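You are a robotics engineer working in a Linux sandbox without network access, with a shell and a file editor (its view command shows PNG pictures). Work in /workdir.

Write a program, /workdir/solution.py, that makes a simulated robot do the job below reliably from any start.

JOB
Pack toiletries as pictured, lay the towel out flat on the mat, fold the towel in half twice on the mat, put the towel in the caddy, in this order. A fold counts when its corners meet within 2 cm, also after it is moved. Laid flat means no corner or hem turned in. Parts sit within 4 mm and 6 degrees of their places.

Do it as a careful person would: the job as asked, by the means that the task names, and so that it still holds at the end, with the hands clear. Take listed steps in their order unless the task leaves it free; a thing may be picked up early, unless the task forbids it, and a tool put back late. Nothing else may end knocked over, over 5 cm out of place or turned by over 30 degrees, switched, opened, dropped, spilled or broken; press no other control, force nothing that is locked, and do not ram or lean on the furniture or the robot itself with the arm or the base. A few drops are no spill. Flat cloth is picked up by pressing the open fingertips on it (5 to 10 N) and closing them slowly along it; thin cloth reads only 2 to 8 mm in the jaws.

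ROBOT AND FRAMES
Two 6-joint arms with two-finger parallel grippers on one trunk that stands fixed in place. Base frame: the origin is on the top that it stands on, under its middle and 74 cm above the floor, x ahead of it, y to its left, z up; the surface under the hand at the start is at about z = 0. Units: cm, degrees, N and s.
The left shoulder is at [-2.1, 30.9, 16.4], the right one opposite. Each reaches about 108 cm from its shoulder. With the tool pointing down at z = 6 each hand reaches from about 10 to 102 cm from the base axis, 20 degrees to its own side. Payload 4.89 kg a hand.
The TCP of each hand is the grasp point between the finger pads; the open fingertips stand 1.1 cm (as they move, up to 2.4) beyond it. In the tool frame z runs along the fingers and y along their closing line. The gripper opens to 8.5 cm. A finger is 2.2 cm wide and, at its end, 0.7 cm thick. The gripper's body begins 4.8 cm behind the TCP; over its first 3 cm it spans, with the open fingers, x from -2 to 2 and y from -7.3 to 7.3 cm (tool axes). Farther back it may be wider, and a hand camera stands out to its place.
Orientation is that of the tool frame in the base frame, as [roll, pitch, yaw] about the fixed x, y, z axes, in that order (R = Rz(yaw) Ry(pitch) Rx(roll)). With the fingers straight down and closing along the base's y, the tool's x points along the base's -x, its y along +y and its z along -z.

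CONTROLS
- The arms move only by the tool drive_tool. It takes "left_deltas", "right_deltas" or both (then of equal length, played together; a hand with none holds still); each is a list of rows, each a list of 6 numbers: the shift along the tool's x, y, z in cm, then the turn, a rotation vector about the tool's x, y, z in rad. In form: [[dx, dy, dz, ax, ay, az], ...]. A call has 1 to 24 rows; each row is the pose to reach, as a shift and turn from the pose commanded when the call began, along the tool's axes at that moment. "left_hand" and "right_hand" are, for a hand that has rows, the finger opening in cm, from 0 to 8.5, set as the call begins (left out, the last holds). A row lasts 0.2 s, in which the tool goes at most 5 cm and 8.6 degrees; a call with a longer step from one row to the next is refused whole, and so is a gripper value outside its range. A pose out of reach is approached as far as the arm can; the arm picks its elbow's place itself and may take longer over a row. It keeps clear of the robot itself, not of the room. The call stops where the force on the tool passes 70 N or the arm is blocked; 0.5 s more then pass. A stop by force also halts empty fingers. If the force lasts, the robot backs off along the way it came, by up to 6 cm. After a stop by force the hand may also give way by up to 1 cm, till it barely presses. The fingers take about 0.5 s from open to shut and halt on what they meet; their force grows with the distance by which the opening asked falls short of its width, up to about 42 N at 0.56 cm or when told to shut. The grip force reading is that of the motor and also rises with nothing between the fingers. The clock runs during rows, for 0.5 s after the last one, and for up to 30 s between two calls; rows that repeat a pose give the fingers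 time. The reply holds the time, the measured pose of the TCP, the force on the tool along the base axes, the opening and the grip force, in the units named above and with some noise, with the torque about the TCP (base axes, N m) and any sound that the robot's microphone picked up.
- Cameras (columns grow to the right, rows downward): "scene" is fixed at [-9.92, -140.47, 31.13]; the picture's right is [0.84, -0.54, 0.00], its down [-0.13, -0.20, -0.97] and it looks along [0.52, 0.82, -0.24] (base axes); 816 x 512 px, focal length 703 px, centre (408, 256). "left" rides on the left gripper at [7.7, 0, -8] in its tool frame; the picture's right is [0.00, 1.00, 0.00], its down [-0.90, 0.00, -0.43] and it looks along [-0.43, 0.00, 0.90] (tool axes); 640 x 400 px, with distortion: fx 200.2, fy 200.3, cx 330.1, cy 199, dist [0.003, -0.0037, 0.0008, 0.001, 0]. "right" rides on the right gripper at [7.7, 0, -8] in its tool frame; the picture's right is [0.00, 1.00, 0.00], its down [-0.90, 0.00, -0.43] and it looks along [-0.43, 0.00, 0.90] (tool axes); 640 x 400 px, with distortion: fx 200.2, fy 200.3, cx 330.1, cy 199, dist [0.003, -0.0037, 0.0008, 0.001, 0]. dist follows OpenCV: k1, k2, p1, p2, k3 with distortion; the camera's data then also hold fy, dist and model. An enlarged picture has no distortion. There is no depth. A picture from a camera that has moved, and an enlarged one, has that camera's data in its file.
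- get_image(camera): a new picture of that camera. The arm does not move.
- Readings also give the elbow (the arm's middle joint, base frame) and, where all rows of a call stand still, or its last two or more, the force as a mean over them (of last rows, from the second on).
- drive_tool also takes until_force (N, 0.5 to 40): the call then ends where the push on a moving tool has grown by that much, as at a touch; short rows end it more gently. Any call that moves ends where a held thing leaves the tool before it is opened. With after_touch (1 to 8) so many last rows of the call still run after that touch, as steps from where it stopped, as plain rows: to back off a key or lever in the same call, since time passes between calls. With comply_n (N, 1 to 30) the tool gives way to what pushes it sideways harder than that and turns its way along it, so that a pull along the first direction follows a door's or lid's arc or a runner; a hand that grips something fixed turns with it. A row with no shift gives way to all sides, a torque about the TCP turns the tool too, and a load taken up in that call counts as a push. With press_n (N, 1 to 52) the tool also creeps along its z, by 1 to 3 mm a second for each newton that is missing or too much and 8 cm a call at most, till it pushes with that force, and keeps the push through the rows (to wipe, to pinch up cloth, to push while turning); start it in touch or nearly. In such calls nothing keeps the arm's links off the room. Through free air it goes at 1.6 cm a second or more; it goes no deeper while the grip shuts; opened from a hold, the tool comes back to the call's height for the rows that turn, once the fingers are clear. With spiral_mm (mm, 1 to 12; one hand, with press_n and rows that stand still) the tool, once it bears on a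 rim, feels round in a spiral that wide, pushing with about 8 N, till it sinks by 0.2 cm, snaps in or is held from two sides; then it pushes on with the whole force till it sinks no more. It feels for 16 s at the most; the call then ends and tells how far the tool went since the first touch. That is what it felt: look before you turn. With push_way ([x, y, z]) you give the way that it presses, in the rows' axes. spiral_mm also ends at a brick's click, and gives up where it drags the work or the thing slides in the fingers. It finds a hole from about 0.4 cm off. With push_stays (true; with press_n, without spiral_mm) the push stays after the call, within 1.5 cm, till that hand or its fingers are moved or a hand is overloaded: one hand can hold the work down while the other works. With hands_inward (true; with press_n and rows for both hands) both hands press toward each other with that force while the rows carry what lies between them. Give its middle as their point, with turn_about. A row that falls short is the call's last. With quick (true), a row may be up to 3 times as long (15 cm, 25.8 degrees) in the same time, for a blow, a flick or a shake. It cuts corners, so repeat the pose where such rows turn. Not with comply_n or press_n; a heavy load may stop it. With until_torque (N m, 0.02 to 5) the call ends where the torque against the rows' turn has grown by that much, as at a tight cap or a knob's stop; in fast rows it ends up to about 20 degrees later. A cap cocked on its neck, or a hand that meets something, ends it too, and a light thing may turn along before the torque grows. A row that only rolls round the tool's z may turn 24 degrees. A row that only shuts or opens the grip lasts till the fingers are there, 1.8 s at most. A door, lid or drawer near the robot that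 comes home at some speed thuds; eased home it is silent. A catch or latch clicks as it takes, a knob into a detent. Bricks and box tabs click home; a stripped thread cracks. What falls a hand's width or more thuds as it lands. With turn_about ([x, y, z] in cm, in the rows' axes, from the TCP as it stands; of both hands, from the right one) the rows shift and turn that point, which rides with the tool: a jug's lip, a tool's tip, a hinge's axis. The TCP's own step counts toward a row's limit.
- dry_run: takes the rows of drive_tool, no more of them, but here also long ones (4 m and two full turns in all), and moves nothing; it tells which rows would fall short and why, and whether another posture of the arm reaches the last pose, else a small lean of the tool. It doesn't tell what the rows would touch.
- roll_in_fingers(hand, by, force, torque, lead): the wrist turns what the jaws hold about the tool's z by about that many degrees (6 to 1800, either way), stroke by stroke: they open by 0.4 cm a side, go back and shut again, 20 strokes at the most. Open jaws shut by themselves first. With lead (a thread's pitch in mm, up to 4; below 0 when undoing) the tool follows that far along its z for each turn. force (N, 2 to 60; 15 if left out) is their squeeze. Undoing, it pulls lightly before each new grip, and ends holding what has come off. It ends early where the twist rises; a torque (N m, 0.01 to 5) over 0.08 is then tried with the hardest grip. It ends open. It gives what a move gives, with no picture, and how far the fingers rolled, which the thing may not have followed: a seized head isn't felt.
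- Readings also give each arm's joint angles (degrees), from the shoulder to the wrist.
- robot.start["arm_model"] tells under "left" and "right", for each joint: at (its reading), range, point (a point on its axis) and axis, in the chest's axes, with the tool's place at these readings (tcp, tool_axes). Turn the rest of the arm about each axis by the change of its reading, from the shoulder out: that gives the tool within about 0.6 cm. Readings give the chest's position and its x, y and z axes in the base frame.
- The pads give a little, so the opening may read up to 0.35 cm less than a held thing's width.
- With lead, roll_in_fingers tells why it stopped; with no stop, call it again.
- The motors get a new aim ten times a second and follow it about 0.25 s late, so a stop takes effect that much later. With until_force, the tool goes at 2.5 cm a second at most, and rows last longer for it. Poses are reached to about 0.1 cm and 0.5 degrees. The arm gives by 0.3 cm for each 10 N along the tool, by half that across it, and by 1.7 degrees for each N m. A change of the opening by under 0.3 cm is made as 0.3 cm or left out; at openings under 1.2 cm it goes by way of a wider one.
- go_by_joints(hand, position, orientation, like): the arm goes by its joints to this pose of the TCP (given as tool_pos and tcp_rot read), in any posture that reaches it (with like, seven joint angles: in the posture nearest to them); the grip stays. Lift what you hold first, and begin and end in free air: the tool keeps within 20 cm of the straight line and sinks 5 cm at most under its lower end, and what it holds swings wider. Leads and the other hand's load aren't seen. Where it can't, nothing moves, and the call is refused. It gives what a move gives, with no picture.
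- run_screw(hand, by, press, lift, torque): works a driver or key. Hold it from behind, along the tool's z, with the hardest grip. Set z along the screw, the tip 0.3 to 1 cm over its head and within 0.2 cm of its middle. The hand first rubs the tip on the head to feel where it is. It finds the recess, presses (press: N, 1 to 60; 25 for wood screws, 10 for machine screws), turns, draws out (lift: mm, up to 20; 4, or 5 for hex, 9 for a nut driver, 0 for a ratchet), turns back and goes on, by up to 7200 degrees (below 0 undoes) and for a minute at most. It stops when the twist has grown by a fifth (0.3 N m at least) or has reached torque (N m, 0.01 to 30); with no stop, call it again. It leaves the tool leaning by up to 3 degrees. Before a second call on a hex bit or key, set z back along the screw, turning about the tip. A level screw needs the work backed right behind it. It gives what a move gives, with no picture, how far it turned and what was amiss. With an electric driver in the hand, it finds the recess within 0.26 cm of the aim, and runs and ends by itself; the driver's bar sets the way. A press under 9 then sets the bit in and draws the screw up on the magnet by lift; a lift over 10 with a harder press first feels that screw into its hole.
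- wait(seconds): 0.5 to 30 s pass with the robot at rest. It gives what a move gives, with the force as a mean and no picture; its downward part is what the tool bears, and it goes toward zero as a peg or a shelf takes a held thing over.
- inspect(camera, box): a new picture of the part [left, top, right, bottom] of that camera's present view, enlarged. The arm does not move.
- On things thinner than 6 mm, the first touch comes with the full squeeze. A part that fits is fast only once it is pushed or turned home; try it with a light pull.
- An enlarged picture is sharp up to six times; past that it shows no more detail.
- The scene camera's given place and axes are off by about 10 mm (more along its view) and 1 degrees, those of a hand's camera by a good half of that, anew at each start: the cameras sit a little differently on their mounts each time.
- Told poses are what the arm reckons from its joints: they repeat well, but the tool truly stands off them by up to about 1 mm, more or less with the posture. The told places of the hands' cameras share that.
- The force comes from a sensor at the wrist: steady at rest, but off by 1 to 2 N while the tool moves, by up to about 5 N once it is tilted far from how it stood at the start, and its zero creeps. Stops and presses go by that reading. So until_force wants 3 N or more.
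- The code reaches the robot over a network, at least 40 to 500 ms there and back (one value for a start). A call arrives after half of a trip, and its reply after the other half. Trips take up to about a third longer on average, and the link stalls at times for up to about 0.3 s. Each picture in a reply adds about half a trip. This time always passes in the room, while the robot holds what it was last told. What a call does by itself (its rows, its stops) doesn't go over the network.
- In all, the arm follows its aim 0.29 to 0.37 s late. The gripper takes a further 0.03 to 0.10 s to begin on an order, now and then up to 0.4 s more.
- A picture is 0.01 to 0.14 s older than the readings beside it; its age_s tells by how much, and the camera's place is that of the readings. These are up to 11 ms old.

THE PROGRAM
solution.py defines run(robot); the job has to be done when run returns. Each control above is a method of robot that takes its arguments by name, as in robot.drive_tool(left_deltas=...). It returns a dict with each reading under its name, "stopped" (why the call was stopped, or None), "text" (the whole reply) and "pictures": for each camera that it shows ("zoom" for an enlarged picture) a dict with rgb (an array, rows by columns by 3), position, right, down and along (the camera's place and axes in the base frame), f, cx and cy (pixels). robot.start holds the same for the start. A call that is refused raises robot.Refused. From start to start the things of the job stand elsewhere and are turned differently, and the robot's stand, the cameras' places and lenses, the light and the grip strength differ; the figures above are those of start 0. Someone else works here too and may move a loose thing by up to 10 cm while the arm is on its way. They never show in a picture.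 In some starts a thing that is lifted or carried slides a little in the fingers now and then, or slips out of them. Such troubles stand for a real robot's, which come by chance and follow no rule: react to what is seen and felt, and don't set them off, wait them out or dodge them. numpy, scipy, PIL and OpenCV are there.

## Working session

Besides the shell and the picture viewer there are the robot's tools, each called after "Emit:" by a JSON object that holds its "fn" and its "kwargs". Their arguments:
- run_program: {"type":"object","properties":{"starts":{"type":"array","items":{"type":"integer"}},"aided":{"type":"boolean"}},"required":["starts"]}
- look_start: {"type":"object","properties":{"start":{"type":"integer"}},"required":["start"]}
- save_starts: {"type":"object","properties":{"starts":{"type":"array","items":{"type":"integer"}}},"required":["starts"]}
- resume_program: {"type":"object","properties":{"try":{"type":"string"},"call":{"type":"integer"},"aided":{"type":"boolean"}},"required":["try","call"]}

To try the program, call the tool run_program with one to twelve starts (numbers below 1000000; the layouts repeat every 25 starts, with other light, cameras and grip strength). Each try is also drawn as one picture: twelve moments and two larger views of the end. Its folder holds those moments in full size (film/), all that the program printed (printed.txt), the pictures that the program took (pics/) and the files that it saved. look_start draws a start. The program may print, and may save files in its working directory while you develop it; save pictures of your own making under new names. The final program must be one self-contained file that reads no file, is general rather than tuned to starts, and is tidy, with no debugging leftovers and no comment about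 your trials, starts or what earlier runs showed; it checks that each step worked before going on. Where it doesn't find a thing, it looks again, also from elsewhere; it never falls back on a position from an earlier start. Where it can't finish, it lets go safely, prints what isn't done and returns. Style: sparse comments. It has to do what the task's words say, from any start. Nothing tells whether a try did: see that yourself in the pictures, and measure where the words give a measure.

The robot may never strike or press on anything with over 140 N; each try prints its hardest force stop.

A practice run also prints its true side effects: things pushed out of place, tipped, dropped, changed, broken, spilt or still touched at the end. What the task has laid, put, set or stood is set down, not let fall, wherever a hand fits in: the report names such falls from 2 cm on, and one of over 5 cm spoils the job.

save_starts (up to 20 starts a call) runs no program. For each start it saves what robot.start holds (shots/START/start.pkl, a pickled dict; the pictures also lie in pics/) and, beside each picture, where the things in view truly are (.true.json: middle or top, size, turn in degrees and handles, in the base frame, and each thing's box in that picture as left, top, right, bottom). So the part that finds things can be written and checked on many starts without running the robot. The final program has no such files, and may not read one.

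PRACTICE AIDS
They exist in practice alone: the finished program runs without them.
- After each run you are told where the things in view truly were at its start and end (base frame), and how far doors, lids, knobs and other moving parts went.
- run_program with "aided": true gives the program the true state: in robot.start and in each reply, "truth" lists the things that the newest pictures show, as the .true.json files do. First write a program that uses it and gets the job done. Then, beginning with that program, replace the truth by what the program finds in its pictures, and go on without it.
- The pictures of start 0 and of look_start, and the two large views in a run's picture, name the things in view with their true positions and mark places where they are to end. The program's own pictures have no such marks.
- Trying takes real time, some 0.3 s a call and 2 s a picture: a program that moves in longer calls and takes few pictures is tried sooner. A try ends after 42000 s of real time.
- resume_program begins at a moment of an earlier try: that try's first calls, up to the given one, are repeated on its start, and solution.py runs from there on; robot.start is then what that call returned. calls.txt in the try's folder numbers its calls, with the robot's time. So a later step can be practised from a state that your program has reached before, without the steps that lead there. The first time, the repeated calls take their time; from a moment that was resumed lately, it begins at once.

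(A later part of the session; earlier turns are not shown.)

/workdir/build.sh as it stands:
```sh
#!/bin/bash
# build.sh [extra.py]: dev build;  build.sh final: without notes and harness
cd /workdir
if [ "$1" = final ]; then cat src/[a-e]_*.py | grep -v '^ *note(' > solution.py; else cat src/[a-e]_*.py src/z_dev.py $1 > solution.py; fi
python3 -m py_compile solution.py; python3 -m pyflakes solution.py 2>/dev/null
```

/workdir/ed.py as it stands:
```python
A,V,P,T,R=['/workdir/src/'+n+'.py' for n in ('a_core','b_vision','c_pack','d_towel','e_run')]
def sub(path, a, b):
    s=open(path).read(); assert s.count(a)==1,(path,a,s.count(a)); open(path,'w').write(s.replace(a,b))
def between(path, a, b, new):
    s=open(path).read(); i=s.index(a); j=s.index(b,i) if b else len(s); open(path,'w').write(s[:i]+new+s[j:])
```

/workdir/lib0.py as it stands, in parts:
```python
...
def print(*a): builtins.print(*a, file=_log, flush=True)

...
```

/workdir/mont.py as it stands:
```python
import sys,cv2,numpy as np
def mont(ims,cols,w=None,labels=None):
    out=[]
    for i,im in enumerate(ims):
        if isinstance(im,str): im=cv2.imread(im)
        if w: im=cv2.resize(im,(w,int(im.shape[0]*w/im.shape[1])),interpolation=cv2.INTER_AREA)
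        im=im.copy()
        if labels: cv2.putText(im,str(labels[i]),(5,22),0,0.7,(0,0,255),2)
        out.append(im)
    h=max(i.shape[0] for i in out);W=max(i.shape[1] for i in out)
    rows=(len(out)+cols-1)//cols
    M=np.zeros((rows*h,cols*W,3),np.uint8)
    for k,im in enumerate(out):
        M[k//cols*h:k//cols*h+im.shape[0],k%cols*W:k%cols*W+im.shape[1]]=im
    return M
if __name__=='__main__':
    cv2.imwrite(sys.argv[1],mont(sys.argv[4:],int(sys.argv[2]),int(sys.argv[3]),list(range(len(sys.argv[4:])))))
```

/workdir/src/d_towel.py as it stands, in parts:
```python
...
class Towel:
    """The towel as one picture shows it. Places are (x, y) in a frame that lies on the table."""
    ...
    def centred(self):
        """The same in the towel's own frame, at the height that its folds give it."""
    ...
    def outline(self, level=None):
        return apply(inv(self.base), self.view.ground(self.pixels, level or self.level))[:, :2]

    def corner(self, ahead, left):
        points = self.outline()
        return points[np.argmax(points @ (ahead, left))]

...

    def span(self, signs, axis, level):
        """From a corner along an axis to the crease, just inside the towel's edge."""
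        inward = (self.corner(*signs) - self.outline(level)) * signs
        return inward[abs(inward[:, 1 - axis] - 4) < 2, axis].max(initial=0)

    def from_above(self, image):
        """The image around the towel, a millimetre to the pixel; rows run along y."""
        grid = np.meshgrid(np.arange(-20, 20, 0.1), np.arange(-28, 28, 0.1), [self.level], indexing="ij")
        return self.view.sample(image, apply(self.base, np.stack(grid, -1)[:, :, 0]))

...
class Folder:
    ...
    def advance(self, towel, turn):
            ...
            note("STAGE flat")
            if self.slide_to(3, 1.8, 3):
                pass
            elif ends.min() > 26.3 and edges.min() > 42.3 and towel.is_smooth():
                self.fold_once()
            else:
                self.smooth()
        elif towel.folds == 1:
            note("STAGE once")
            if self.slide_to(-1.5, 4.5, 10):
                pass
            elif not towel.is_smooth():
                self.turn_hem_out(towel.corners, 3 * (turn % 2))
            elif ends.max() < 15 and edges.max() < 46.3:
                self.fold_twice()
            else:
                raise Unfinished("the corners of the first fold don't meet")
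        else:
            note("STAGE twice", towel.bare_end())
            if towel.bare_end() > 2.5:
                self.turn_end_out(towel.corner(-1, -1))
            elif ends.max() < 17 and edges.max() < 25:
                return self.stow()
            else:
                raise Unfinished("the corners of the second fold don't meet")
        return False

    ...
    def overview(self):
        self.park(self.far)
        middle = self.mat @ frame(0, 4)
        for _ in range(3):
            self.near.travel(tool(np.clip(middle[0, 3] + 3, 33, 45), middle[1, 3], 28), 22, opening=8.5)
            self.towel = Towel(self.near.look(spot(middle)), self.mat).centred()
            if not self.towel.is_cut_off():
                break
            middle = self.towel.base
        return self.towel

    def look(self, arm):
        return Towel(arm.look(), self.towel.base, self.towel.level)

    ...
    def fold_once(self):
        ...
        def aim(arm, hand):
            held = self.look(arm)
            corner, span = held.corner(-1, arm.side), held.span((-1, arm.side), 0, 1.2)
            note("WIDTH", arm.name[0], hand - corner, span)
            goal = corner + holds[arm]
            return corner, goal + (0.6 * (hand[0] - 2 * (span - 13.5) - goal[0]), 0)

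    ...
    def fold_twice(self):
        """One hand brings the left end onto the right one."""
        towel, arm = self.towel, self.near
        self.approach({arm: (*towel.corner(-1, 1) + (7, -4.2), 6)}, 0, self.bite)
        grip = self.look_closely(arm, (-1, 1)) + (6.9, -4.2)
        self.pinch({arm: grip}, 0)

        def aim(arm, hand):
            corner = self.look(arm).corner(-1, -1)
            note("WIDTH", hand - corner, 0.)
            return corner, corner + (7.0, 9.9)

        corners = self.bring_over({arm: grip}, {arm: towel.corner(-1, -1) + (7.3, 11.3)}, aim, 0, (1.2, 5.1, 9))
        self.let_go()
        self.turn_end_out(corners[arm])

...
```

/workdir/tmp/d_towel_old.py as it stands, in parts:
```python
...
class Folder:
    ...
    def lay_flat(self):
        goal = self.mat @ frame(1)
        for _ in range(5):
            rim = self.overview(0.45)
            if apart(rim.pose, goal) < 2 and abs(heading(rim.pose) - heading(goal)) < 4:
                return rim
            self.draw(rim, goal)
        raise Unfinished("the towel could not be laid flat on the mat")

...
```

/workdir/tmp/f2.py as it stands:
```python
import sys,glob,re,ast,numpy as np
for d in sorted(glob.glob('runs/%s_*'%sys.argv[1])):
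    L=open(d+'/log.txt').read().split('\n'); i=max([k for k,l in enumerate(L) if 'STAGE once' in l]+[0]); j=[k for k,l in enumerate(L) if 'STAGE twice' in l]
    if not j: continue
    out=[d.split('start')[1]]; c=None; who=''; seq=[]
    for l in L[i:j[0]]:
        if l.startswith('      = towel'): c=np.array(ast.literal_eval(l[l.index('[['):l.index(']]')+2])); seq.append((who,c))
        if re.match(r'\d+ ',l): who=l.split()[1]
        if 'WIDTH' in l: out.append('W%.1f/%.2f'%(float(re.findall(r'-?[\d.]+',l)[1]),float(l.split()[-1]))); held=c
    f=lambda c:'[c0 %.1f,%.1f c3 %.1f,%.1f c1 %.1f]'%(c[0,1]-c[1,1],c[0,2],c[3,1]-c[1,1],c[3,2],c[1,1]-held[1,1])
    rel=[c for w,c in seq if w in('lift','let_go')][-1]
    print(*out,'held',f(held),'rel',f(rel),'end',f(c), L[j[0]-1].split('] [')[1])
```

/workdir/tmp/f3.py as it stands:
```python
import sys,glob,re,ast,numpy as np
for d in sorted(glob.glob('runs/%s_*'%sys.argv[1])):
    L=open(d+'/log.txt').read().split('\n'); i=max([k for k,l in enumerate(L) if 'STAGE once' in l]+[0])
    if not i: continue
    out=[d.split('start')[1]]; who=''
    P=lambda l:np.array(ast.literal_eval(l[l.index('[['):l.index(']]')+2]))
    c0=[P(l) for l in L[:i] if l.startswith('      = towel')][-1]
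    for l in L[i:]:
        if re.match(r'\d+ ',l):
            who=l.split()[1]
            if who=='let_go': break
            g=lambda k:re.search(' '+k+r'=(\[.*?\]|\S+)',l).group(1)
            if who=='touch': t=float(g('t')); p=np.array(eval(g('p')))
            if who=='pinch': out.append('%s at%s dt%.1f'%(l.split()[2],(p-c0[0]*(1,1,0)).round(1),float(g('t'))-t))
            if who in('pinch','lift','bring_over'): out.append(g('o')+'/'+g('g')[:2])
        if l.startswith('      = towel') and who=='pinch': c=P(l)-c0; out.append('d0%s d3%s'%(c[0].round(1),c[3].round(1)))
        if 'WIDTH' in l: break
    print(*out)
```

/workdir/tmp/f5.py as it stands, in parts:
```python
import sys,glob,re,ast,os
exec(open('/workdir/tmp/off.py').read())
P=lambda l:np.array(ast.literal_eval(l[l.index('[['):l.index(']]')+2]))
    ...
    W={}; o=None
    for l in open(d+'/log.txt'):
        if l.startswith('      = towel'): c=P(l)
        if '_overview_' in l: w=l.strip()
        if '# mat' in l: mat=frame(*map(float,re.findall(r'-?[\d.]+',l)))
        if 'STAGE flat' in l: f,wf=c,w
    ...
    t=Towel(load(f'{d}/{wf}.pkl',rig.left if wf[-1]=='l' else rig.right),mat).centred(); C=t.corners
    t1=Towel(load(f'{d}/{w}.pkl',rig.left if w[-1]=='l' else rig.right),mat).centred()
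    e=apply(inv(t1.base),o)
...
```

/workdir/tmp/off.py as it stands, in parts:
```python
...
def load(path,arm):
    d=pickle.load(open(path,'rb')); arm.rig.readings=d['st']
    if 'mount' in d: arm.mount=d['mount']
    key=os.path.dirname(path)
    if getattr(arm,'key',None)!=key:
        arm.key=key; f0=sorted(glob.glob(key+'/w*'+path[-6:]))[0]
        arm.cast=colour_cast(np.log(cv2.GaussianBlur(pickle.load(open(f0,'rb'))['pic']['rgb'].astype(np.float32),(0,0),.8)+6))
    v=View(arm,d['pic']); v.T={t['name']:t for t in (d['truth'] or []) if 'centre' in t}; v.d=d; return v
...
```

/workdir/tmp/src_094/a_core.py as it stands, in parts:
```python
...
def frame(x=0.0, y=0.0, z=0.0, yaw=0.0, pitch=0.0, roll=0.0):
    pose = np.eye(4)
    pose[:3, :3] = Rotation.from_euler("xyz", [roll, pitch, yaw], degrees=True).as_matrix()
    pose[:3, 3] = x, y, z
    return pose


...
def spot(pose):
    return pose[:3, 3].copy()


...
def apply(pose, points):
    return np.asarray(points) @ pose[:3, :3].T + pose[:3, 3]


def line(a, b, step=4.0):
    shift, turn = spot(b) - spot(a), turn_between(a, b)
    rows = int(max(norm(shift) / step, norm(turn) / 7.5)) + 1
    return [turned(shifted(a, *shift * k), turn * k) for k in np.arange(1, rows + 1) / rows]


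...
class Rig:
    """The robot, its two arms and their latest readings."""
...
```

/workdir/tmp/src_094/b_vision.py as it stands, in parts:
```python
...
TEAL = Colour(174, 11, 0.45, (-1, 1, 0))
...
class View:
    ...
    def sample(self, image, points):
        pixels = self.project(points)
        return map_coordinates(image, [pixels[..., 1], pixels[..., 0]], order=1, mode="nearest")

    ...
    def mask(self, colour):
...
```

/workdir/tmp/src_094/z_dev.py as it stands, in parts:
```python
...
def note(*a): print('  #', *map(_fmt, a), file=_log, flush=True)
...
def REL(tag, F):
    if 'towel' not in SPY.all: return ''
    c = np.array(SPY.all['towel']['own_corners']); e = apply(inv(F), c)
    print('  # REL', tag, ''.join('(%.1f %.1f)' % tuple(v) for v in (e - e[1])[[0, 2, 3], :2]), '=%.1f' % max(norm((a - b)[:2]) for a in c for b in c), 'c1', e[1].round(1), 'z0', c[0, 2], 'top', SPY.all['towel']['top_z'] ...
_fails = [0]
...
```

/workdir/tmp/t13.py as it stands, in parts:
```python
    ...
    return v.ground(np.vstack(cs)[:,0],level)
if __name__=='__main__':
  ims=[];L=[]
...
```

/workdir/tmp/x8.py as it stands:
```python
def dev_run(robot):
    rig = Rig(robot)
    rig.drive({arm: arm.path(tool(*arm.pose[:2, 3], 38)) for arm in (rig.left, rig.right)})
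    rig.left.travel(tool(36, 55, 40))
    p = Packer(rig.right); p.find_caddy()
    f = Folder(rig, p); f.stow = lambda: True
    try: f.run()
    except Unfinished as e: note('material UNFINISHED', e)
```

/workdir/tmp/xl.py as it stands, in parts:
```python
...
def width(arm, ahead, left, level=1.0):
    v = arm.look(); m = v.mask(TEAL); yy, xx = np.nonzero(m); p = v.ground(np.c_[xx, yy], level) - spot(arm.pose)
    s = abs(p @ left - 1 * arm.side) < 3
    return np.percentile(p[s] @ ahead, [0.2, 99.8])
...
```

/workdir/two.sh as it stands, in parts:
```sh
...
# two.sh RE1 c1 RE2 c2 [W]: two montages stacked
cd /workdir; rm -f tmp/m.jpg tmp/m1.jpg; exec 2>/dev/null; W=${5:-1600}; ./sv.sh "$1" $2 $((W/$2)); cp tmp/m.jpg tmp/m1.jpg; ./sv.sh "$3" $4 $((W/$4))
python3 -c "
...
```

```bash
cd /workdir && python3 tmp/f3.py 097; python3 tmp/f2.py 097 | cut -c1-100; python3 s2.py 097
```

```text
30 l at[ 7.2 -4.1  2.8] dt2.3 0.85/33 d0[ 1.   0.  -0.1] d3[2.9 0.8 1.1] 0.79/31 0.79/31
33 r at[ 7.3 -3.8  2.8] dt2.4 0.84/38 d0[2.1 1.2 0.4] d3[1.6 1.3 0.5] 0.81/37 0.81/36
37 l at[ 6.9 -4.3  2.7] dt3.2 0.96/26 d0[ 2.   0.8 -0.1] d3[ 2.5  1.7 -0.5] 0.89/23 0.84/23
38 r at[ 6.6 -4.9  2.8] dt2.3 1.09/26 d0[ 1.4  0.6 -0.1] d3[2.2 1.  0.5] 0.97/23 0.9/20
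41 l at[ 7.  -4.5  2.7] dt2.6 0.84/25 d0[ 2.8  0.8 -0.1] d3[ 2.7  1.2 -0.6] 0.8/23 0.8/23
42 r at[ 7.2 -4.1  2.8] dt3.0 1.09/27 d0[1.7 1.3 0. ] d3[1.4 0.5 0.1] 0.96/25 0.93/24
44 l at[ 7.2 -4.1  2.7] dt1.9 1.2/20 d0[ 1.1 -0.1 -0.1] d3[1.5 0.8 0.8] 1.0/15 0.84/22
46 r at[ 7.1 -4.   2.8] dt2.9 1.23/21 d0[ 1.   0.  -0.1] d3[1.7 0.7 1.1] 0.97/19 0.87/17
48 l at[ 7.  -4.3  2.7] dt2.4 1.24/24 d0[ 2.3  0.8 -0.1] d3[ 2.5  1.5 -0.5] 1.16/22 1.16/22
54 l at[ 6.7 -4.8  2.8] dt2.4 1.07/26 d0[1.1 0.1 0. ] d3[2.3 1.1 0.6] 0.96/22 0.93/21
30 W10.1/0.00 held [c0 12.6,2.9 c3 13.3,5.8 c1 0.0] rel [c0 9.6,3.8 c3 6.4,6.4 c1 0.0] end [c0 -0.1,
33 W8.9/0.00 W9.9/0.00 held [c0 13.0,2.8 c3 12.0,4.0 c1 0.0] rel [c0 9.6,3.0 c3 7.8,4.8 c1 0.0] end 
37 W9.1/0.00 W9.9/0.00 held [c0 13.6,3.2 c3 13.4,4.7 c1 0.0] rel [c0 0.9,2.2 c3 -0.2,1.6 c1 0.0] end
38 W9.4/0.00 W9.9/0.00 held [c0 12.0,2.7 c3 11.7,3.8 c1 0.0] rel [c0 -1.7,2.1 c3 -2.3,1.4 c1 0.0] en
41 W8.6/0.00 W9.9/0.00 held [c0 13.2,3.6 c3 12.5,4.9 c1 0.0] rel [c0 11.3,2.9 c3 9.7,3.8 c1 0.0] end
42 W8.8/0.00 W9.9/0.00 held [c0 13.8,2.7 c3 14.3,3.8 c1 0.0] rel [c0 11.4,2.9 c3 9.9,4.0 c1 0.0] end
44 W9.2/0.00 W9.9/0.00 held [c0 11.8,2.8 c3 12.0,4.7 c1 0.0] rel [c0 -0.9,2.2 c3 -1.6,1.7 c1 0.0] en
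46 W9.0/0.00 W9.9/0.00 held [c0 12.4,2.7 c3 12.9,4.6 c1 0.0] rel [c0 -0.7,2.3 c3 -1.6,1.6 c1 0.1] en
48 W9.3/0.00 W9.9/0.00 held [c0 13.6,3.5 c3 13.3,4.8 c1 0.0] rel [c0 10.8,3.1 c3 8.0,5.3 c1 0.0] end
54 W8.8/0.00 W10.0/0.00 held [c0 12.9,2.7 c3 13.0,3.7 c1 0.0] rel [c0 -0.7,2.1 c3 -1.5,1.4 c1 0.0] e
30: f f p0.4 p0.43 @55 once (0.5 -1.1)(-0.9 -0.1) p0.85 @72 twice (0.1 -0.1)(-0.9 -0.2)(1.5 -0.9) =2.5 t4.0
33: f f p0.45 p0.48 @58 once (0.1 -1.0)(0.0 -0.5) p0.84 @77 twice (2.0 -1.5)(0.0 -0.5)(2.6 -2.3) =3.5 t3.1
37: f f p0.6 p0.65 @55 once (-0.5 -1.6)(0.1 -0.9) p0.96 @74 twice (0.2 0.9)(0.2 -0.9)(0.7 -0.2) =1.8 t3.3
38: f f p0.47 p0.39 @59 once (-0.3 -1.2)(0.0 -0.7) p1.09 @78 twice (1.1 -1.7)(0.0 -0.7)(1.7 -2.3) =2.9 t3.5
41: f f p0.61 p0.61 @58 once (0.0 -1.0)(0.1 -0.5) p0.84 @77 twice (0.1 -1.4)(0.1 -0.4)(1.0 -2.3) =2.5 t3.7
42: f f p0.45 p0.45 @59 once (0.0 -0.8)(-0.1 -0.1) p1.09 @78 twice (0.2 -0.6)(-0.2 -0.1)(1.0 -1.5) =1.8 t3.5
44: f f p0.44 p0.68 @60 once (-0.4 -1.3)(-0.2 -0.4) p1.2 @79 twice (0.1 -0.9)(-0.3 -0.5)(0.4 -1.6) =1.6 t3.3
46: f f p0.47 p0.68 @59 once (-0.2 -1.0)(-0.1 -0.6) p1.23 @78 twice (0.5 -0.7)(-0.1 -0.7)(0.9 -1.6) =1.8 t3.3
48: f f p0.44 p0.48 @57 once (0.1 -1.4)(0.2 -0.5) p1.24 @76 twice (0.2 0.4)(0.2 -0.5)(1.2 -0.5) =1.3 t3.9
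54: f f p0.64 p0.75 @58 once (-0.5 -1.2)(-0.3 -0.5) p1.07 @77 twice (-0.1 -0.7)(-0.4 -0.5)(0.2 -1.5) =1.5 t3.3
```

```bash
cd /workdir; cat > tmp/h1.py <<'EOF'
import sys,glob,re,ast,os
exec(open('/workdir/tmp/off.py').read())
P=lambda l:np.array(ast.literal_eval(l[l.index('[['):l.index(']]')+2]))
rig=Rig(Fake)
def cases(*runs):
  for r in runs:
    for d in sorted(glob.glob('runs/%s*'%r)):
        t=None; wa=None
        for l in open(d+'/log.txt'):
            if l.startswith('      = towel'): c=P(l)
            if '_overview_' in l: w=l.strip()
            if '_aim_' in l: wa=l.strip(); held=c
            if '# mat' in l: mat=frame(*map(float,re.findall(r'-?[\d.]+',l)))
            if 'STAGE once' in l: wo=w
            if 'STAGE twice' in l: t=c; break
        if t is None: continue
        L=lambda w:load(f'{d}/{w}.pkl',rig.left if w[-1]=='l' else rig.right)
        t1=Towel(L(wo),mat).centred(); v=L(wa); h=Towel(v,t1.base,1.0)
        F=t1.base@frame(*h.corner(-1,-1))
        yield d[5:8]+':'+d.split('start')[1],v,h,F,apply(inv(F),t),apply(inv(F),held)
if __name__=='__main__':
    ims=[];names=[]
    for name,v,h,F,t,held in cases(*sys.argv[1:]):
        g=np.stack(np.meshgrid(np.arange(18,-3,-.08),np.arange(27,-3,-.08),[2.8],indexing='ij'),-1)[:,:,0]
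        im=np.dstack([v.sample(v.rgb[...,k],apply(F,g)) for k in (2,1,0)]).astype(np.uint8).copy()
        for y in (0,16.5): cv2.line(im,(int((27-y)/.08),0),(int((27-y)/.08),300),(0,0,255),1)
        cv2.line(im,(0,225),(400,225),(0,0,255),1)
        ims.append(im); names.append(name+' %.1f %.1f'%tuple((t[0]-t[1])[:2]))
    cv2.imwrite('tmp/m.jpg',mont(ims,4,375,names))
EOF
python3 tmp/h1.py 097 094_start45 094_start54
```

```text
(no output)
```

View /workdir/tmp/m.jpg

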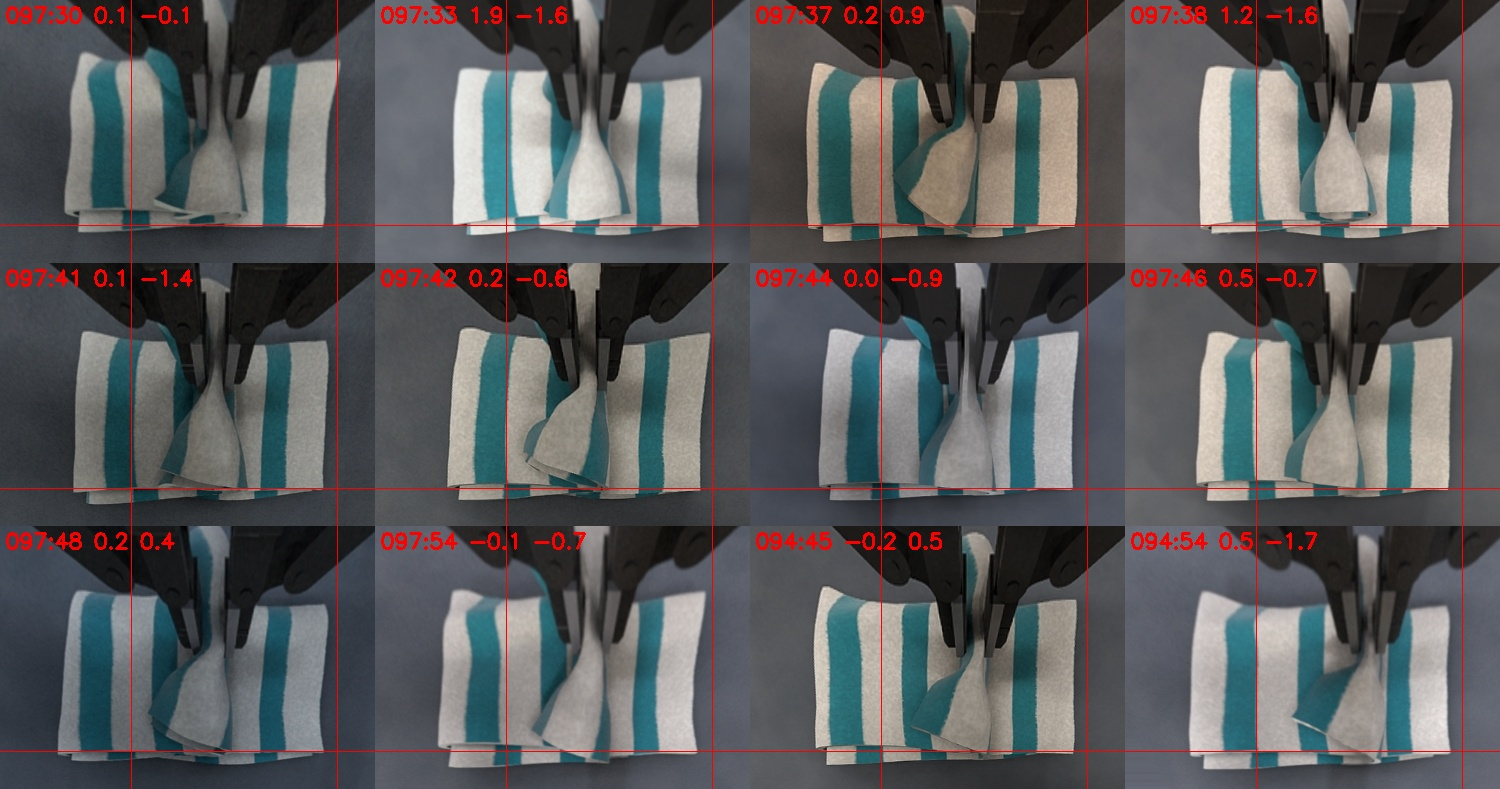

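```bash
cd /workdir && cat > tmp/h2.py <<'EOF'
__name__='x'
exec(open('/workdir/tmp/h1.py').read())
R=[];N=[]
ys=np.arange(27,10,-.05)
for name,v,h,F,t,held in cases(*sys.argv[1:]):
    if abs(t[0,1])>5: continue
    f=[]
    g=np.stack(np.meshgrid([2,3,4,5,6,7,8,9],ys,[2.8],indexing='ij'),-1)[:,:,0]
    teal=v.sample(v.mask(TEAL).astype(float),apply(F,g))>.5; area=v.sample(h.area.astype(float),apply(F,g))>.5
    far=teal.argmax(1); near=np.array([k+(~r[k:]).argmax() for k,r in zip(far,teal)])
    far,near,cr=ys[far],ys[near],ys[area.argmax(1)]
    hand=apply(inv(F),spot(v.arm.pose)); end=h.corner(1,-1)-h.corner(-1,-1)
    R.append([near[:3].mean(),far[:3].mean(),cr[:3].mean(),near[5:].mean()-near[:3].mean(),far[5:].mean()-far[:3].mean(),cr[5:].mean()-cr[:3].mean(),hand[1],end[1],*(t[0]-t[1])[:2],*(t[3]-t[1])[:2],*(t[2]-t[1])[:2]]); N.append(name)
R=np.array(R); np.savez('tmp/h2.npz',R=R,N=N)
EOF
python3 tmp/h2.py 077 094 095 097; cat > tmp/h3.py <<'EOF'
import numpy as np
np.set_printoptions(precision=2,suppress=True,linewidth=200)
D=np.load('tmp/h2.npz'); R,N=D['R'],D['N']
ok=np.array([n not in('077:33','094:44','095:38') for n in N])
ay=(R[:,9]+R[:,11]-R[:,13])/2; ax=(R[:,8]+R[:,10]-R[:,12])/2
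for name,y,sets in (('y',ay,([],[0],[1],[2],[0,1],[0,2],[0,3],[0,1,2],[0,2,3],[0,2,6],[0,1,2,3,4,5,6,7])),('x',ax,([],[3],[4],[5],[7],[0],[3,7],[0,3,7],[0,1,2,3,4,5,6,7]))):
    for cols in sets:
        X=np.c_[np.ones(len(R)),R[:,cols]]; b=np.linalg.lstsq(X[ok],y[ok],rcond=None)[0]; print(name,cols,b,'sd %.2f'%(y-X@b)[ok].std())
for k in np.argsort(R[:,0]): print(N[k],*R[k,[0,1,2,3,5,7]].round(1),'| %.1f %.1f'%(ax[k],ay[k]))
EOF
python3 tmp/h3.py
```

```text
y [] [-0.5] sd 0.68
y [0] [-18.36   1.03] sd 0.21
y [1] [-19.44   0.96] sd 0.23
y [2] [-26.05   1.18] sd 0.53
y [0, 1] [-16.89   2.13  -1.04] sd 0.20
y [0, 2] [-9.34  1.32 -0.65] sd 0.15
y [0, 3] [-18.53   1.04   0.15] sd 0.21
y [0, 1, 2] [-9.17  1.75 -0.41 -0.62] sd 0.15
y [0, 2, 3] [-9.47  1.33 -0.65  0.07] sd 0.15
y [0, 2, 6] [-7.47  1.35 -0.73 -0.07] sd 0.15
y [0, 1, 2, 3, 4, 5, 6, 7] [-6.98  1.83 -0.45 -0.71 -0.05  0.41 -0.43 -0.11 -0.15] sd 0.12
x [] [0.38] sd 0.56
x [3] [0.57 2.19] sd 0.44
x [4] [0.62 1.03] sd 0.52
x [5] [0.62 1.2 ] sd 0.52
x [7] [ 0.27 -0.3 ] sd 0.54
x [0] [ 9.65 -0.54] sd 0.44
x [3, 7] [ 0.48  2.13 -0.22] sd 0.43
x [0, 3, 7] [ 7.51 -0.41  1.72 -0.08] sd 0.36
x [0, 1, 2, 3, 4, 5, 6, 7] [11.68 -1.06  0.84 -0.53  1.85  0.02 -0.5   0.24  0.21] sd 0.33
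097:33 16.0 18.2 20.8 0.2 0.0 -0.3 | 2.2 -1.8
097:38 16.3 18.6 21.1 0.1 0.1 0.0 | 1.5 -1.5
097:41 16.3 18.6 21.0 -0.1 -0.1 -0.3 | 0.5 -1.6
095:33 16.3 18.6 20.9 -0.0 -0.2 -0.6 | 1.3 -1.4
095:41 16.4 18.8 21.1 0.1 -0.1 -0.8 | 1.1 -1.4
094:54 16.6 19.0 21.8 -0.1 -0.2 0.4 | 0.3 -1.5
097:42 16.6 19.0 21.2 -0.2 -0.2 -0.9 | 0.7 -1.0
095:44 16.6 19.0 21.2 0.1 -0.1 -0.9 | 1.5 -1.4
095:30 16.8 19.2 21.7 0.0 -0.2 -0.8 | 0.6 -1.2
097:46 16.8 19.1 21.3 0.1 -0.2 -0.3 | 0.7 -0.8
097:44 16.8 19.2 21.4 -0.1 -0.2 -0.6 | 0.3 -1.0
077:54 16.9 19.2 22.1 0.0 -0.3 0.1 | -0.2 -1.1
095:42 17.0 19.5 21.1 -0.2 -0.2 -1.6 | 0.4 -0.5
095:45 17.1 19.4 21.4 -0.0 -0.3 -0.5 | 0.1 -0.5
097:54 17.2 19.6 21.9 -0.1 -0.3 -0.6 | 0.3 -0.8
077:37 17.2 19.7 21.7 -0.1 -0.3 -0.1 | 0.3 -0.7
097:30 17.2 19.6 21.8 0.0 -0.4 -1.6 | 1.2 -0.5
095:46 17.2 19.5 21.5 -0.1 -0.4 -0.5 | -0.0 -0.3
095:32 17.3 19.6 21.7 -0.1 -0.2 -0.3 | 0.1 -0.7
095:54 17.3 19.7 21.9 -0.1 -0.3 -0.9 | -0.0 -0.7
094:48 17.4 19.8 21.9 -0.0 -0.2 0.1 | 0.3 -0.5
077:32 17.4 19.7 21.9 -0.4 -0.4 0.0 | 0.0 -0.7
077:47 17.5 20.0 21.9 -0.5 -0.6 -0.1 | -0.2 -0.5
094:39 17.5 19.9 21.4 -0.2 -0.4 -0.7 | 0.0 0.2
077:36 17.5 19.9 21.8 -0.1 -0.2 0.0 | 0.4 -0.4
077:49 17.5 20.0 21.8 -0.4 -0.5 -0.0 | 0.1 -0.6
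094:43 17.6 20.0 21.8 -0.2 -0.2 -0.1 | 0.2 -0.5
094:38 17.6 19.9 21.8 0.0 0.0 0.2 | 0.4 -0.1
077:34 17.6 20.1 21.6 -0.2 -0.2 -0.2 | -0.0 0.2
077:33 17.7 20.1 21.6 0.1 0.0 -0.2 | 0.7 1.3
077:35 17.7 20.1 21.7 -0.3 -0.4 -0.5 | -0.5 0.2
094:44 17.7 20.2 21.9 -0.5 -0.4 -0.2 | 0.8 -0.5
077:31 17.7 20.1 21.7 -0.2 -0.2 -0.7 | -0.5 0.2
095:38 17.7 20.1 21.8 -0.5 -0.4 -0.0 | 0.1 0.5
094:40 17.8 20.1 21.8 -0.0 -0.2 0.1 | 0.3 0.0
094:41 17.8 20.2 21.8 -0.2 -0.2 0.1 | 0.3 -0.0
094:46 17.9 20.3 21.7 0.0 0.0 -0.7 | 0.4 0.4
095:48 18.0 20.4 21.8 -0.3 -0.3 -0.1 | -0.2 0.3
095:37 18.1 20.5 21.9 -0.2 0.0 0.1 | -0.4 0.3
094:45 18.1 20.6 21.8 0.1 0.2 -0.2 | 0.1 0.6
094:52 18.2 20.6 21.8 0.0 0.0 -0.2 | 0.3 0.6
097:48 18.2 20.6 22.2 -0.2 -0.4 -0.1 | 0.6 0.2
097:37 18.9 21.5 22.4 0.1 0.1 -0.0 | 0.3 0.8
```

```bash
cd /workdir; cat > tmp/e.py <<'EOF'
from ed import *
between(T,'    def span(self','    def from_above','''    def width(self, left):
        """During the first fold: from a near corner to the crease, just inside the towel's end."""
        inward = (self.corner(-1, left) - self.outline(1.2)) * (-1, left)
        return inward[abs(inward[:, 1] - 4) < 2, 0].max(initial=0)

    def shortfall(self):
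        """During the second fold: by how much the upper half will end short, told by its first stripe."""
        across, along = np.arange(2, 5), np.arange(27, 10, -0.05)
        grid = np.stack(np.meshgrid(across, along, [2.8]), -1)[:, :, 0] + (*self.corner(-1, -1), 0)
        cloth, teal = (self.view.sample(mask, apply(self.base, grid)).sum(1) > 1
                       for mask in (self.area, self.area & self.view.mask(TEAL)))
        crease, stripe = along[np.argmax(cloth)], along[1 + np.argmax(teal[:-1] > teal[1:])]
        return 1.32 * (stripe - 17.8) - 0.65 * (crease - 21.8)

''')
sub(T,'''            corner, span = held.corner(-1, arm.side), held.span((-1, arm.side), 0, 1.2)
            note("WIDTH", arm.name[0], hand - corner, span)''','''            corner, width = held.corner(-1, arm.side), held.width(arm.side)
            note("WIDTH", arm.name[0], hand - corner, width)''')
sub(T,'2 * (span - 13.5)','2 * (width - 13.5)')
sub(T,'''            corner = self.look(arm).corner(-1, -1)
            note("WIDTH", hand - corner, 0.)
            return corner, corner + (7.0, 9.9)''','''            held = self.look(arm)
            corner = held.corner(-1, -1)
            note("WIDTH", hand - corner, held.shortfall())
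            return corner, corner + (6.65, np.clip(hand[1] - corner[1] - 0.85 * held.shortfall(), 8, 12.5))''')
sub(T,'(7.3, 11.3)','(7, 12.4)')
sub(T,'''        for _ in range(3):
            aims''','''        for _ in range(5):
            aims''')
EOF
PYTHONPATH=. python3 tmp/e.py; ./build.sh tmp/x8.py; cat > tmp/h4.py <<'EOF'
__name__='x'
exec(open('/workdir/tmp/h1.py').read())
print([round(h.shortfall()-(t[0,1]+t[3,1]-t[1,1]-t[2,1])/2,2) for name,v,h,F,t,held in cases(*sys.argv[1:])])
EOF
python3 tmp/h4.py 097
```

```text
[np.float64(-0.28), np.float64(0.1), np.float64(0.29), np.float64(0.03), np.float64(0.19), np.float64(-0.14), np.float64(-0.0), np.float64(-0.1), np.float64(0.1), np.float64(-0.01)]
```

Emit:
{"fn": "run_program", "kwargs": {"starts": [30,33,38,42,44,54,41,37], "aided": true}}

```text
start 30: the program ran to its end; ended at 164 s after 75 calls; force stops 0; side effects: none; picture: runs/098_start30/film.png
truly, at the start (base frame, cm): caddy middle [36.5, -41.8, 1.6], turned -90.0 degrees; soap dish middle [31.5, -18.5, 1.3], turned -90.0 degrees; pink soap middle [40.0, -18.5, 1.6], turned -85.0 degrees; travel shampoo middle [46.0, -26.6, 5.1], turned 0.0 degrees; soap dish lid middle [48.3, -18.5, 1.5], turned -90.0 degrees; shampoo cap middle [35.0, -26.6, 1.3], turned 90.0 degrees; towel middle [32.9, 29.8, 0.4], its own corners [[20.6, 53.6, 0.5], [17.4, 9.7, 0.5], [44.8, 6.7, 0.4], [47.3, 49.8, 0.4]], 100% lying open; mat top [38.5, 17.0, 0.2], turned -90.0 degrees; caddy leaflet middle [64.7, -31.9, 13.3], turned -90.0 degrees; mosquito trap middle [47.0, 54.5, 6.8], turned -90.0 degrees; white toiletry tray middle [40.0, -21.0, 0.6], turned -90.0 degrees
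truly, at the end (base frame, cm): caddy middle [36.5, -41.8, 1.6], turned -90.0 degrees; soap dish middle [31.5, -18.5, 1.3], turned -90.0 degrees; pink soap middle [40.0, -18.5, 1.6], turned -85.0 degrees; travel shampoo middle [46.0, -26.6, 5.1], turned 0.0 degrees; soap dish lid middle [48.3, -18.5, 1.5], turned -90.0 degrees; shampoo cap middle [35.0, -26.6, 1.3], turned 90.0 degrees; towel middle [35.6, 8.8, 1.4], its own corners [[29.4, -1.4, 2.3], [30.2, -1.9, 0.4], [29.4, -1.9, 1.2], [30.4, -2.7, 1.6]], 27% lying open; mat top [38.5, 17.0, 0.2], turned -90.0 degrees; caddy top [31.8, -41.8, 0.4], turned -90.0 degrees; caddy leaflet middle [64.7, -31.9, 13.3], turned -90.0 degrees; white toiletry tray middle [40.0, -21.0, 0.6], turned -90.0 degrees; mosquito trap middle [47.0, 54.5, 6.8], turned -90.0 degrees

start 33: the program ran to its end; ended at 177 s after 81 calls; force stops 0; side effects: none; picture: runs/098_start33/film.png
truly, at the start (base frame, cm): caddy middle [31.1, -61.9, 1.6], turned -94.0 degrees; soap dish middle [31.5, -38.5, 1.3], turned -90.0 degrees; pink soap middle [40.0, -38.5, 1.6], turned -85.0 degrees; travel shampoo middle [46.0, -46.6, 5.1], turned 0.0 degrees; soap dish lid middle [48.3, -38.5, 1.5], turned -90.0 degrees; shampoo cap middle [35.0, -46.6, 1.3], turned 90.0 degrees; towel middle [37.8, 10.8, 0.5], its own corners [[23.0, 33.2, 1.0], [25.0, -10.7, 0.4], [52.3, -10.6, 0.4], [48.9, 29.9, 1.5]], 99% lying open; mat top [38.5, -3.0, 0.2], turned -90.0 degrees; caddy top [26.4, -61.5, 0.4], turned -94.0 degrees; white toiletry tray middle [40.0, -41.0, 0.6], turned -90.0 degrees; caddy leaflet middle [64.6, -52.0, 13.3], turned -90.0 degrees
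truly, at the end (base frame, cm): caddy middle [31.1, -61.9, 1.6], turned -94.0 degrees; soap dish middle [31.5, -38.5, 1.3], turned -90.0 degrees; pink soap middle [40.0, -38.5, 1.6], turned -85.0 degrees; travel shampoo middle [46.0, -46.6, 5.1], turned 0.0 degrees; soap dish lid middle [48.3, -38.5, 1.5], turned -90.0 degrees; shampoo cap middle [35.0, -46.6, 1.3], turned 90.0 degrees; towel middle [35.9, -10.5, 1.4], its own corners [[29.8, -20.5, 2.2], [30.2, -20.9, 0.4], [30.1, -21.7, 1.1], [30.5, -22.1, 1.6]], 27% lying open; mat top [38.5, -3.0, 0.2], turned -90.0 degrees; caddy top [26.4, -61.5, 0.4], turned -94.0 degrees; emergency lantern middle [47.3, 46.4, 7.5], turned -90.0 degrees; wifi router middle [48.1, 57.8, 7.3], turned -90.0 degrees; mosquito trap middle [47.0, 34.5, 6.8], turned -90.0 degrees; green lead middle [32.0, 43.8, 0.2]; green small plug middle [34.2, 58.5, 0.5], turned 0.0 degrees; green wide plug middle [29.8, 58.7, 0.5], turned 0.0 degrees; yellow lead middle [22.5, 40.3, 0.2]

start 38: the program ran to its end; ended at 179 s after 79 calls; force stops 0; side effects: none; picture: runs/098_start38/film.png
truly, at the start (base frame, cm): caddy middle [34.4, -92.1, 1.6], turned -85.0 degrees; soap dish middle [31.5, -68.5, 1.3], turned -90.0 degrees; pink soap middle [40.0, -68.5, 1.6], turned -85.0 degrees; travel shampoo middle [46.0, -76.6, 5.1], turned 0.0 degrees; soap dish lid middle [48.3, -68.5, 1.5], turned -90.0 degrees; shampoo cap middle [35.0, -76.6, 1.3], turned 90.0 degrees; towel middle [31.7, -20.2, 0.4], its own corners [[19.1, 2.9, 0.6], [17.1, -41.0, 0.4], [44.6, -42.6, 0.4], [45.1, 0.7, 0.1]], 100% lying open; mat top [38.5, -33.0, 0.2], turned -90.0 degrees; caddy top [29.7, -92.5, 0.4], turned -85.0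 degrees; mosquito trap middle [47.0, 4.6, 6.9], turned -89.0 degrees; emergency lantern middle [47.3, 16.4, 7.5], turned -90.0 degrees; white toiletry tray middle [40.0, -71.0, 0.6], turned -90.0 degrees; green lead middle [32.0, 13.8, 0.2]; wifi router middle [48.1, 27.8, 7.3], turned -90.0 degrees; yellow lead middle [22.5, 10.3, 0.2]; green small plug middle [34.2, 28.5, 0.5], turned 0.0 degrees
truly, at the end (base frame, cm): caddy middle [34.4, -92.1, 1.6], turned -85.0 degrees; soap dish middle [31.5, -68.5, 1.3], turned -90.0 degrees; pink soap middle [40.0, -68.5, 1.6], turned -85.0 degrees; travel shampoo middle [46.0, -76.6, 5.1], turned 0.0 degrees; soap dish lid middle [48.3, -68.5, 1.5], turned -90.0 degrees; shampoo cap middle [35.0, -76.6, 1.3], turned 90.0 degrees; towel middle [33.8, -40.7, 1.4], its own corners [[26.6, -50.3, 2.1], [26.6, -50.3, 0.4], [26.7, -51.2, 1.0], [27.6, -51.4, 1.5]], 27% lying open; mat top [38.5, -33.0, 0.2], turned -90.0 degrees; caddy top [29.7, -92.5, 0.4], turned -85.0 degrees; charging chart middle [63.9, 39.0, 18.7], turned -90.0 degrees; wifi router middle [48.1, 27.8, 7.3], turned -90.0 degrees; green small plug middle [34.2, 28.5, 0.5], turned 0.0 degrees; green wide plug middle [29.8, 28.7, 0.5], turned 0.0 degrees; yellow small plug middle [24.7, 24.2, 0.6], turned 0.0 degrees; emergency lantern middle [47.3, 16.4, 7.5], turned -90.0 degrees; mosquito trap middle [47.0, 4.4, 6.8], turned -89.0 degrees

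start 42: the program ran to its end; ended at 182 s after 79 calls; force stops 0; side effects: none; picture: runs/098_start42/film.png
truly, at the start (base frame, cm): caddy middle [34.6, -91.5, 1.6], turned -93.0 degrees; soap dish middle [31.5, -68.5, 1.3], turned -90.0 degrees; pink soap middle [40.0, -68.5, 1.6], turned -85.0 degrees; travel shampoo middle [46.0, -76.6, 5.1], turned 0.0 degrees; soap dish lid middle [48.3, -68.5, 1.5], turned -90.0 degrees; shampoo cap middle [35.0, -76.6, 1.3], turned 90.0 degrees; towel middle [33.9, -18.8, 0.4], its own corners [[19.5, 3.6, 0.7], [20.9, -40.5, 0.4], [48.5, -40.1, 0.4], [45.4, 1.9, 1.4]], 100% lying open; mat top [38.5, -33.0, 0.2], turned -90.0 degrees; caddy top [29.9, -91.3, 0.4], turned -93.0 degrees; mosquito trap middle [46.2, 6.6, 6.8], turned -98.0 degrees; white toiletry tray middle [40.0, -71.0, 0.6], turned -90.0 degrees; emergency lantern middle [47.3, 16.4, 7.5], turned -90.0 degrees; green lead middle [32.0, 13.8, 0.2]; yellow lead middle [22.5, 10.3, 0.2]; caddy leaflet middle [64.6, -82.0, 13.3], turned -90.0 degrees; wifi router middle [48.1, 27.8, 7.3], turned -90.0 degrees
truly, at the end (base frame, cm): caddy middle [34.6, -91.5, 1.6], turned -93.0 degrees; soap dish middle [31.5, -68.5, 1.3], turned -90.0 degrees; pink soap middle [40.0, -68.5, 1.6], turned -85.0 degrees; travel shampoo middle [46.0, -76.6, 5.1], turned 0.0 degrees; soap dish lid middle [48.3, -68.5, 1.5], turned -90.0 degrees; shampoo cap middle [35.0, -76.6, 1.3], turned 90.0 degrees; towel middle [35.8, -40.7, 1.3], its own corners [[29.4, -51.0, 2.2], [30.1, -51.1, 0.4], [30.2, -51.8, 1.1], [30.2, -51.8, 2.0]], 28% lying open; mat top [38.5, -33.0, 0.2], turned -90.0 degrees; caddy top [29.9, -91.3, 0.4], turned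 -93.0 degrees; charging chart middle [63.9, 39.0, 18.7], turned -90.0 degrees; battery pack middle [47.1, 61.2, 6.9], turned -90.0 degrees; wifi router middle [48.1, 27.8, 7.3], turned -90.0 degrees; green small plug middle [34.2, 28.5, 0.5], turned 0.0 degrees; green wide plug middle [29.8, 28.7, 0.5], turned 0.0 degrees; yellow small plug middle [24.7, 24.2, 0.6], turned 0.0 degrees; emergency lantern middle [47.3, 16.4, 7.5], turned -90.0 degrees

start 44: the program ran to its end; ended at 170 s after 80 calls; force stops 0; side effects: none; picture: runs/098_start44/film.png
truly, at the start (base frame, cm): caddy middle [36.5, -37.1, 1.6], turned -92.0 degrees; soap dish middle [22.2, -14.2, 1.3], turned -87.0 degrees; pink soap middle [30.7, -13.8, 1.6], turned -82.0 degrees; travel shampoo middle [37.1, -21.6, 5.1], turned 3.0 degrees; soap dish lid middle [39.0, -13.4, 1.5], turned -87.0 degrees; shampoo cap middle [26.1, -22.1, 1.3], turned 93.0 degrees; towel middle [37.0, 34.7, 0.5], its own corners [[17.9, 53.5, 0.3], [27.9, 11.3, 0.4], [54.9, 16.2, 0.4], [44.6, 54.8, 2.0]], 100% lying open; mat top [38.5, 22.0, 0.2], turned -90.0 degrees; caddy top [31.8, -36.9, 0.4], turned -92.0 degrees; caddy leaflet middle [64.6, -27.0, 13.3], turned -90.0 degrees; white toiletry tray middle [30.8, -16.3, 0.6], turned -87.0 degrees
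truly, at the end (base frame, cm): caddy middle [36.5, -37.1, 1.6], turned -92.0 degrees; soap dish middle [22.2, -14.2, 1.3], turned -87.0 degrees; pink soap middle [30.7, -13.8, 1.6], turned -82.0 degrees; travel shampoo middle [37.1, -21.6, 5.1], turned 3.0 degrees; soap dish lid middle [39.0, -13.4, 1.5], turned -87.0 degrees; shampoo cap middle [26.1, -22.1, 1.3], turned 93.0 degrees; towel middle [35.7, 14.6, 1.4], its own corners [[29.8, 4.3, 2.6], [30.2, 4.2, 0.4], [30.0, 3.7, 1.0], [29.9, 3.3, 1.6]], 27% lying open; mat top [38.5, 22.0, 0.2], turned -90.0 degrees; caddy top [31.8, -36.9, 0.4], turned -92.0 degrees; caddy leaflet middle [64.6, -27.0, 13.3], turned -90.0 degrees; mosquito trap middle [47.0, 59.5, 6.8], turned -90.0 degrees; white toiletry tray middle [30.8, -16.3, 0.6], turned -87.0 degrees

start 54: the program ran to its end; ended at 175 s after 78 calls; force stops 0; side effects: none; picture: runs/098_start54/film.png
truly, at the start (base frame, cm): caddy middle [35.3, -51.2, 1.6], turned -92.0 degrees; soap dish middle [31.5, -28.5, 1.3], turned -90.0 degrees; pink soap middle [40.0, -28.5, 1.6], turned -85.0 degrees; travel shampoo middle [46.0, -36.6, 5.1], turned 0.0 degrees; soap dish lid middle [48.3, -28.5, 1.5], turned -90.0 degrees; shampoo cap middle [35.0, -36.6, 1.3], turned 90.0 degrees; towel middle [33.2, 20.2, 0.4], its own corners [[20.4, 43.8, 0.5], [18.2, -0.3, 0.4], [45.7, -2.5, 0.4], [47.0, 40.6, 0.1]], 100% lying open; mat top [38.5, 7.0, 0.2], turned -90.0 degrees; caddy top [30.6, -51.0, 0.4], turned -92.0 degrees; caddy leaflet middle [64.6, -42.0, 13.3], turned -90.0 degrees; white toiletry tray middle [40.0, -31.0, 0.6], turned -90.0 degrees
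truly, at the end (base frame, cm): caddy middle [35.3, -51.2, 1.6], turned -92.0 degrees; soap dish middle [31.5, -28.5, 1.3], turned -90.0 degrees; pink soap middle [40.0, -28.5, 1.6], turned -85.0 degrees; travel shampoo middle [46.0, -36.6, 5.1], turned 0.0 degrees; soap dish lid middle [48.3, -28.5, 1.5], turned -90.0 degrees; shampoo cap middle [35.0, -36.6, 1.3], turned 90.0 degrees; towel middle [35.8, -0.7, 1.4], its own corners [[29.5, -10.6, 2.4], [29.8, -11.1, 0.4], [29.7, -11.5, 1.0], [29.7, -11.6, 1.6]], 28% lying open; mat top [38.5, 7.0, 0.2], turned -90.0 degrees; caddy top [30.6, -51.0, 0.4], turned -92.0 degrees; white toiletry tray middle [40.0, -31.0, 0.6], turned -90.0 degrees; caddy leaflet middle [64.6, -42.0, 13.3], turned -90.0 degrees; mosquito trap middle [46.8, 44.5, 6.8], turned -91.0 degrees

start 41: the program ran to its end; ended at 183 s after 78 calls; force stops 0; side effects: none; picture: runs/098_start41/film.png
truly, at the start (base frame, cm): caddy middle [36.0, -41.6, 1.6], turned -90.0 degrees; soap dish middle [31.5, -18.5, 1.3], turned -90.0 degrees; pink soap middle [40.0, -18.5, 1.6], turned -85.0 degrees; travel shampoo middle [46.0, -26.6, 5.1], turned 0.0 degrees; soap dish lid middle [48.3, -18.5, 1.5], turned -90.0 degrees; shampoo cap middle [35.0, -26.6, 1.3], turned 90.0 degrees; towel middle [38.4, 29.2, 0.4], its own corners [[26.7, 53.2, 0.3], [22.6, 9.3, 0.4], [50.0, 5.8, 0.4], [53.2, 49.7, 0.9]], 100% lying open; mat top [38.5, 17.0, 0.2], turned -90.0 degrees; caddy top [31.3, -41.6, 0.4], turned -90.0 degrees; caddy leaflet middle [64.6, -32.0, 13.3], turned -90.0 degrees; white toiletry tray middle [40.0, -21.0, 0.6], turned -90.0 degrees
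truly, at the end (base frame, cm): caddy middle [36.0, -41.6, 1.6], turned -90.0 degrees; soap dish middle [31.5, -18.5, 1.3], turned -90.0 degrees; pink soap middle [40.0, -18.5, 1.6], turned -85.0 degrees; travel shampoo middle [46.0, -26.6, 5.1], turned 0.0 degrees; soap dish lid middle [48.3, -18.5, 1.5], turned -90.0 degrees; shampoo cap middle [35.0, -26.6, 1.3], turned 90.0 degrees; towel middle [35.8, 9.6, 1.4], its own corners [[29.4, -0.6, 2.5], [29.7, -0.5, 0.4], [29.7, -1.0, 1.1], [30.2, -1.5, 1.5]], 27% lying open; mat top [38.5, 17.0, 0.2], turned -90.0 degrees; caddy top [31.3, -41.6, 0.4], turned -90.0 degrees; caddy leaflet middle [64.6, -32.0, 13.3], turned -90.0 degrees; white toiletry tray middle [40.0, -21.0, 0.6], turned -90.0 degrees; mosquito trap middle [47.0, 54.5, 6.8], turned -90.0 degrees

start 37: the program ran to its end; ended at 188 s after 75 calls; force stops 0; side effects: none; picture: runs/098_start37/film.png
truly, at the start (base frame, cm): caddy middle [36.4, -41.8, 1.6], turned -87.0 degrees; soap dish middle [30.2, -18.6, 1.3], turned -90.0 degrees; pink soap middle [38.7, -18.6, 1.6], turned -85.0 degrees; travel shampoo middle [44.7, -26.7, 5.1], turned 0.0 degrees; soap dish lid middle [47.0, -18.6, 1.5], turned -90.0 degrees; shampoo cap middle [33.7, -26.7, 1.3], turned 90.0 degrees; towel middle [33.6, 30.9, 0.4], its own corners [[20.7, 54.5, 0.3], [18.6, 10.4, 0.4], [46.0, 8.0, 0.4], [47.7, 51.7, 0.2]], 100% lying open; mat top [38.5, 17.0, 0.2], turned -90.0 degrees; caddy leaflet middle [64.6, -32.0, 13.3], turned -90.0 degrees; white toiletry tray middle [38.7, -21.1, 0.6], turned -90.0 degrees
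truly, at the end (base frame, cm): caddy middle [36.4, -41.8, 1.6], turned -87.0 degrees; soap dish middle [30.2, -18.6, 1.3], turned -90.0 degrees; pink soap middle [38.7, -18.6, 1.6], turned -85.0 degrees; travel shampoo middle [44.7, -26.7, 5.1], turned 0.0 degrees; soap dish lid middle [47.0, -18.6, 1.5], turned -90.0 degrees; shampoo cap middle [33.7, -26.7, 1.3], turned 90.0 degrees; towel middle [35.8, 9.2, 1.4], its own corners [[29.6, -0.9, 2.2], [29.7, -1.0, 0.4], [29.9, -1.9, 1.0], [30.0, -1.9, 1.5]], 28% lying open; mat top [38.5, 17.0, 0.2], turned -90.0 degrees; caddy top [31.7, -42.0, 0.4], turned -87.0 degrees; caddy leaflet middle [64.6, -32.0, 13.3], turned -90.0 degrees; white toiletry tray middle [38.7, -21.1, 0.6], turned -90.0 degrees; mosquito trap middle [46.2, 55.4, 6.8], turned -93.0 degrees
```

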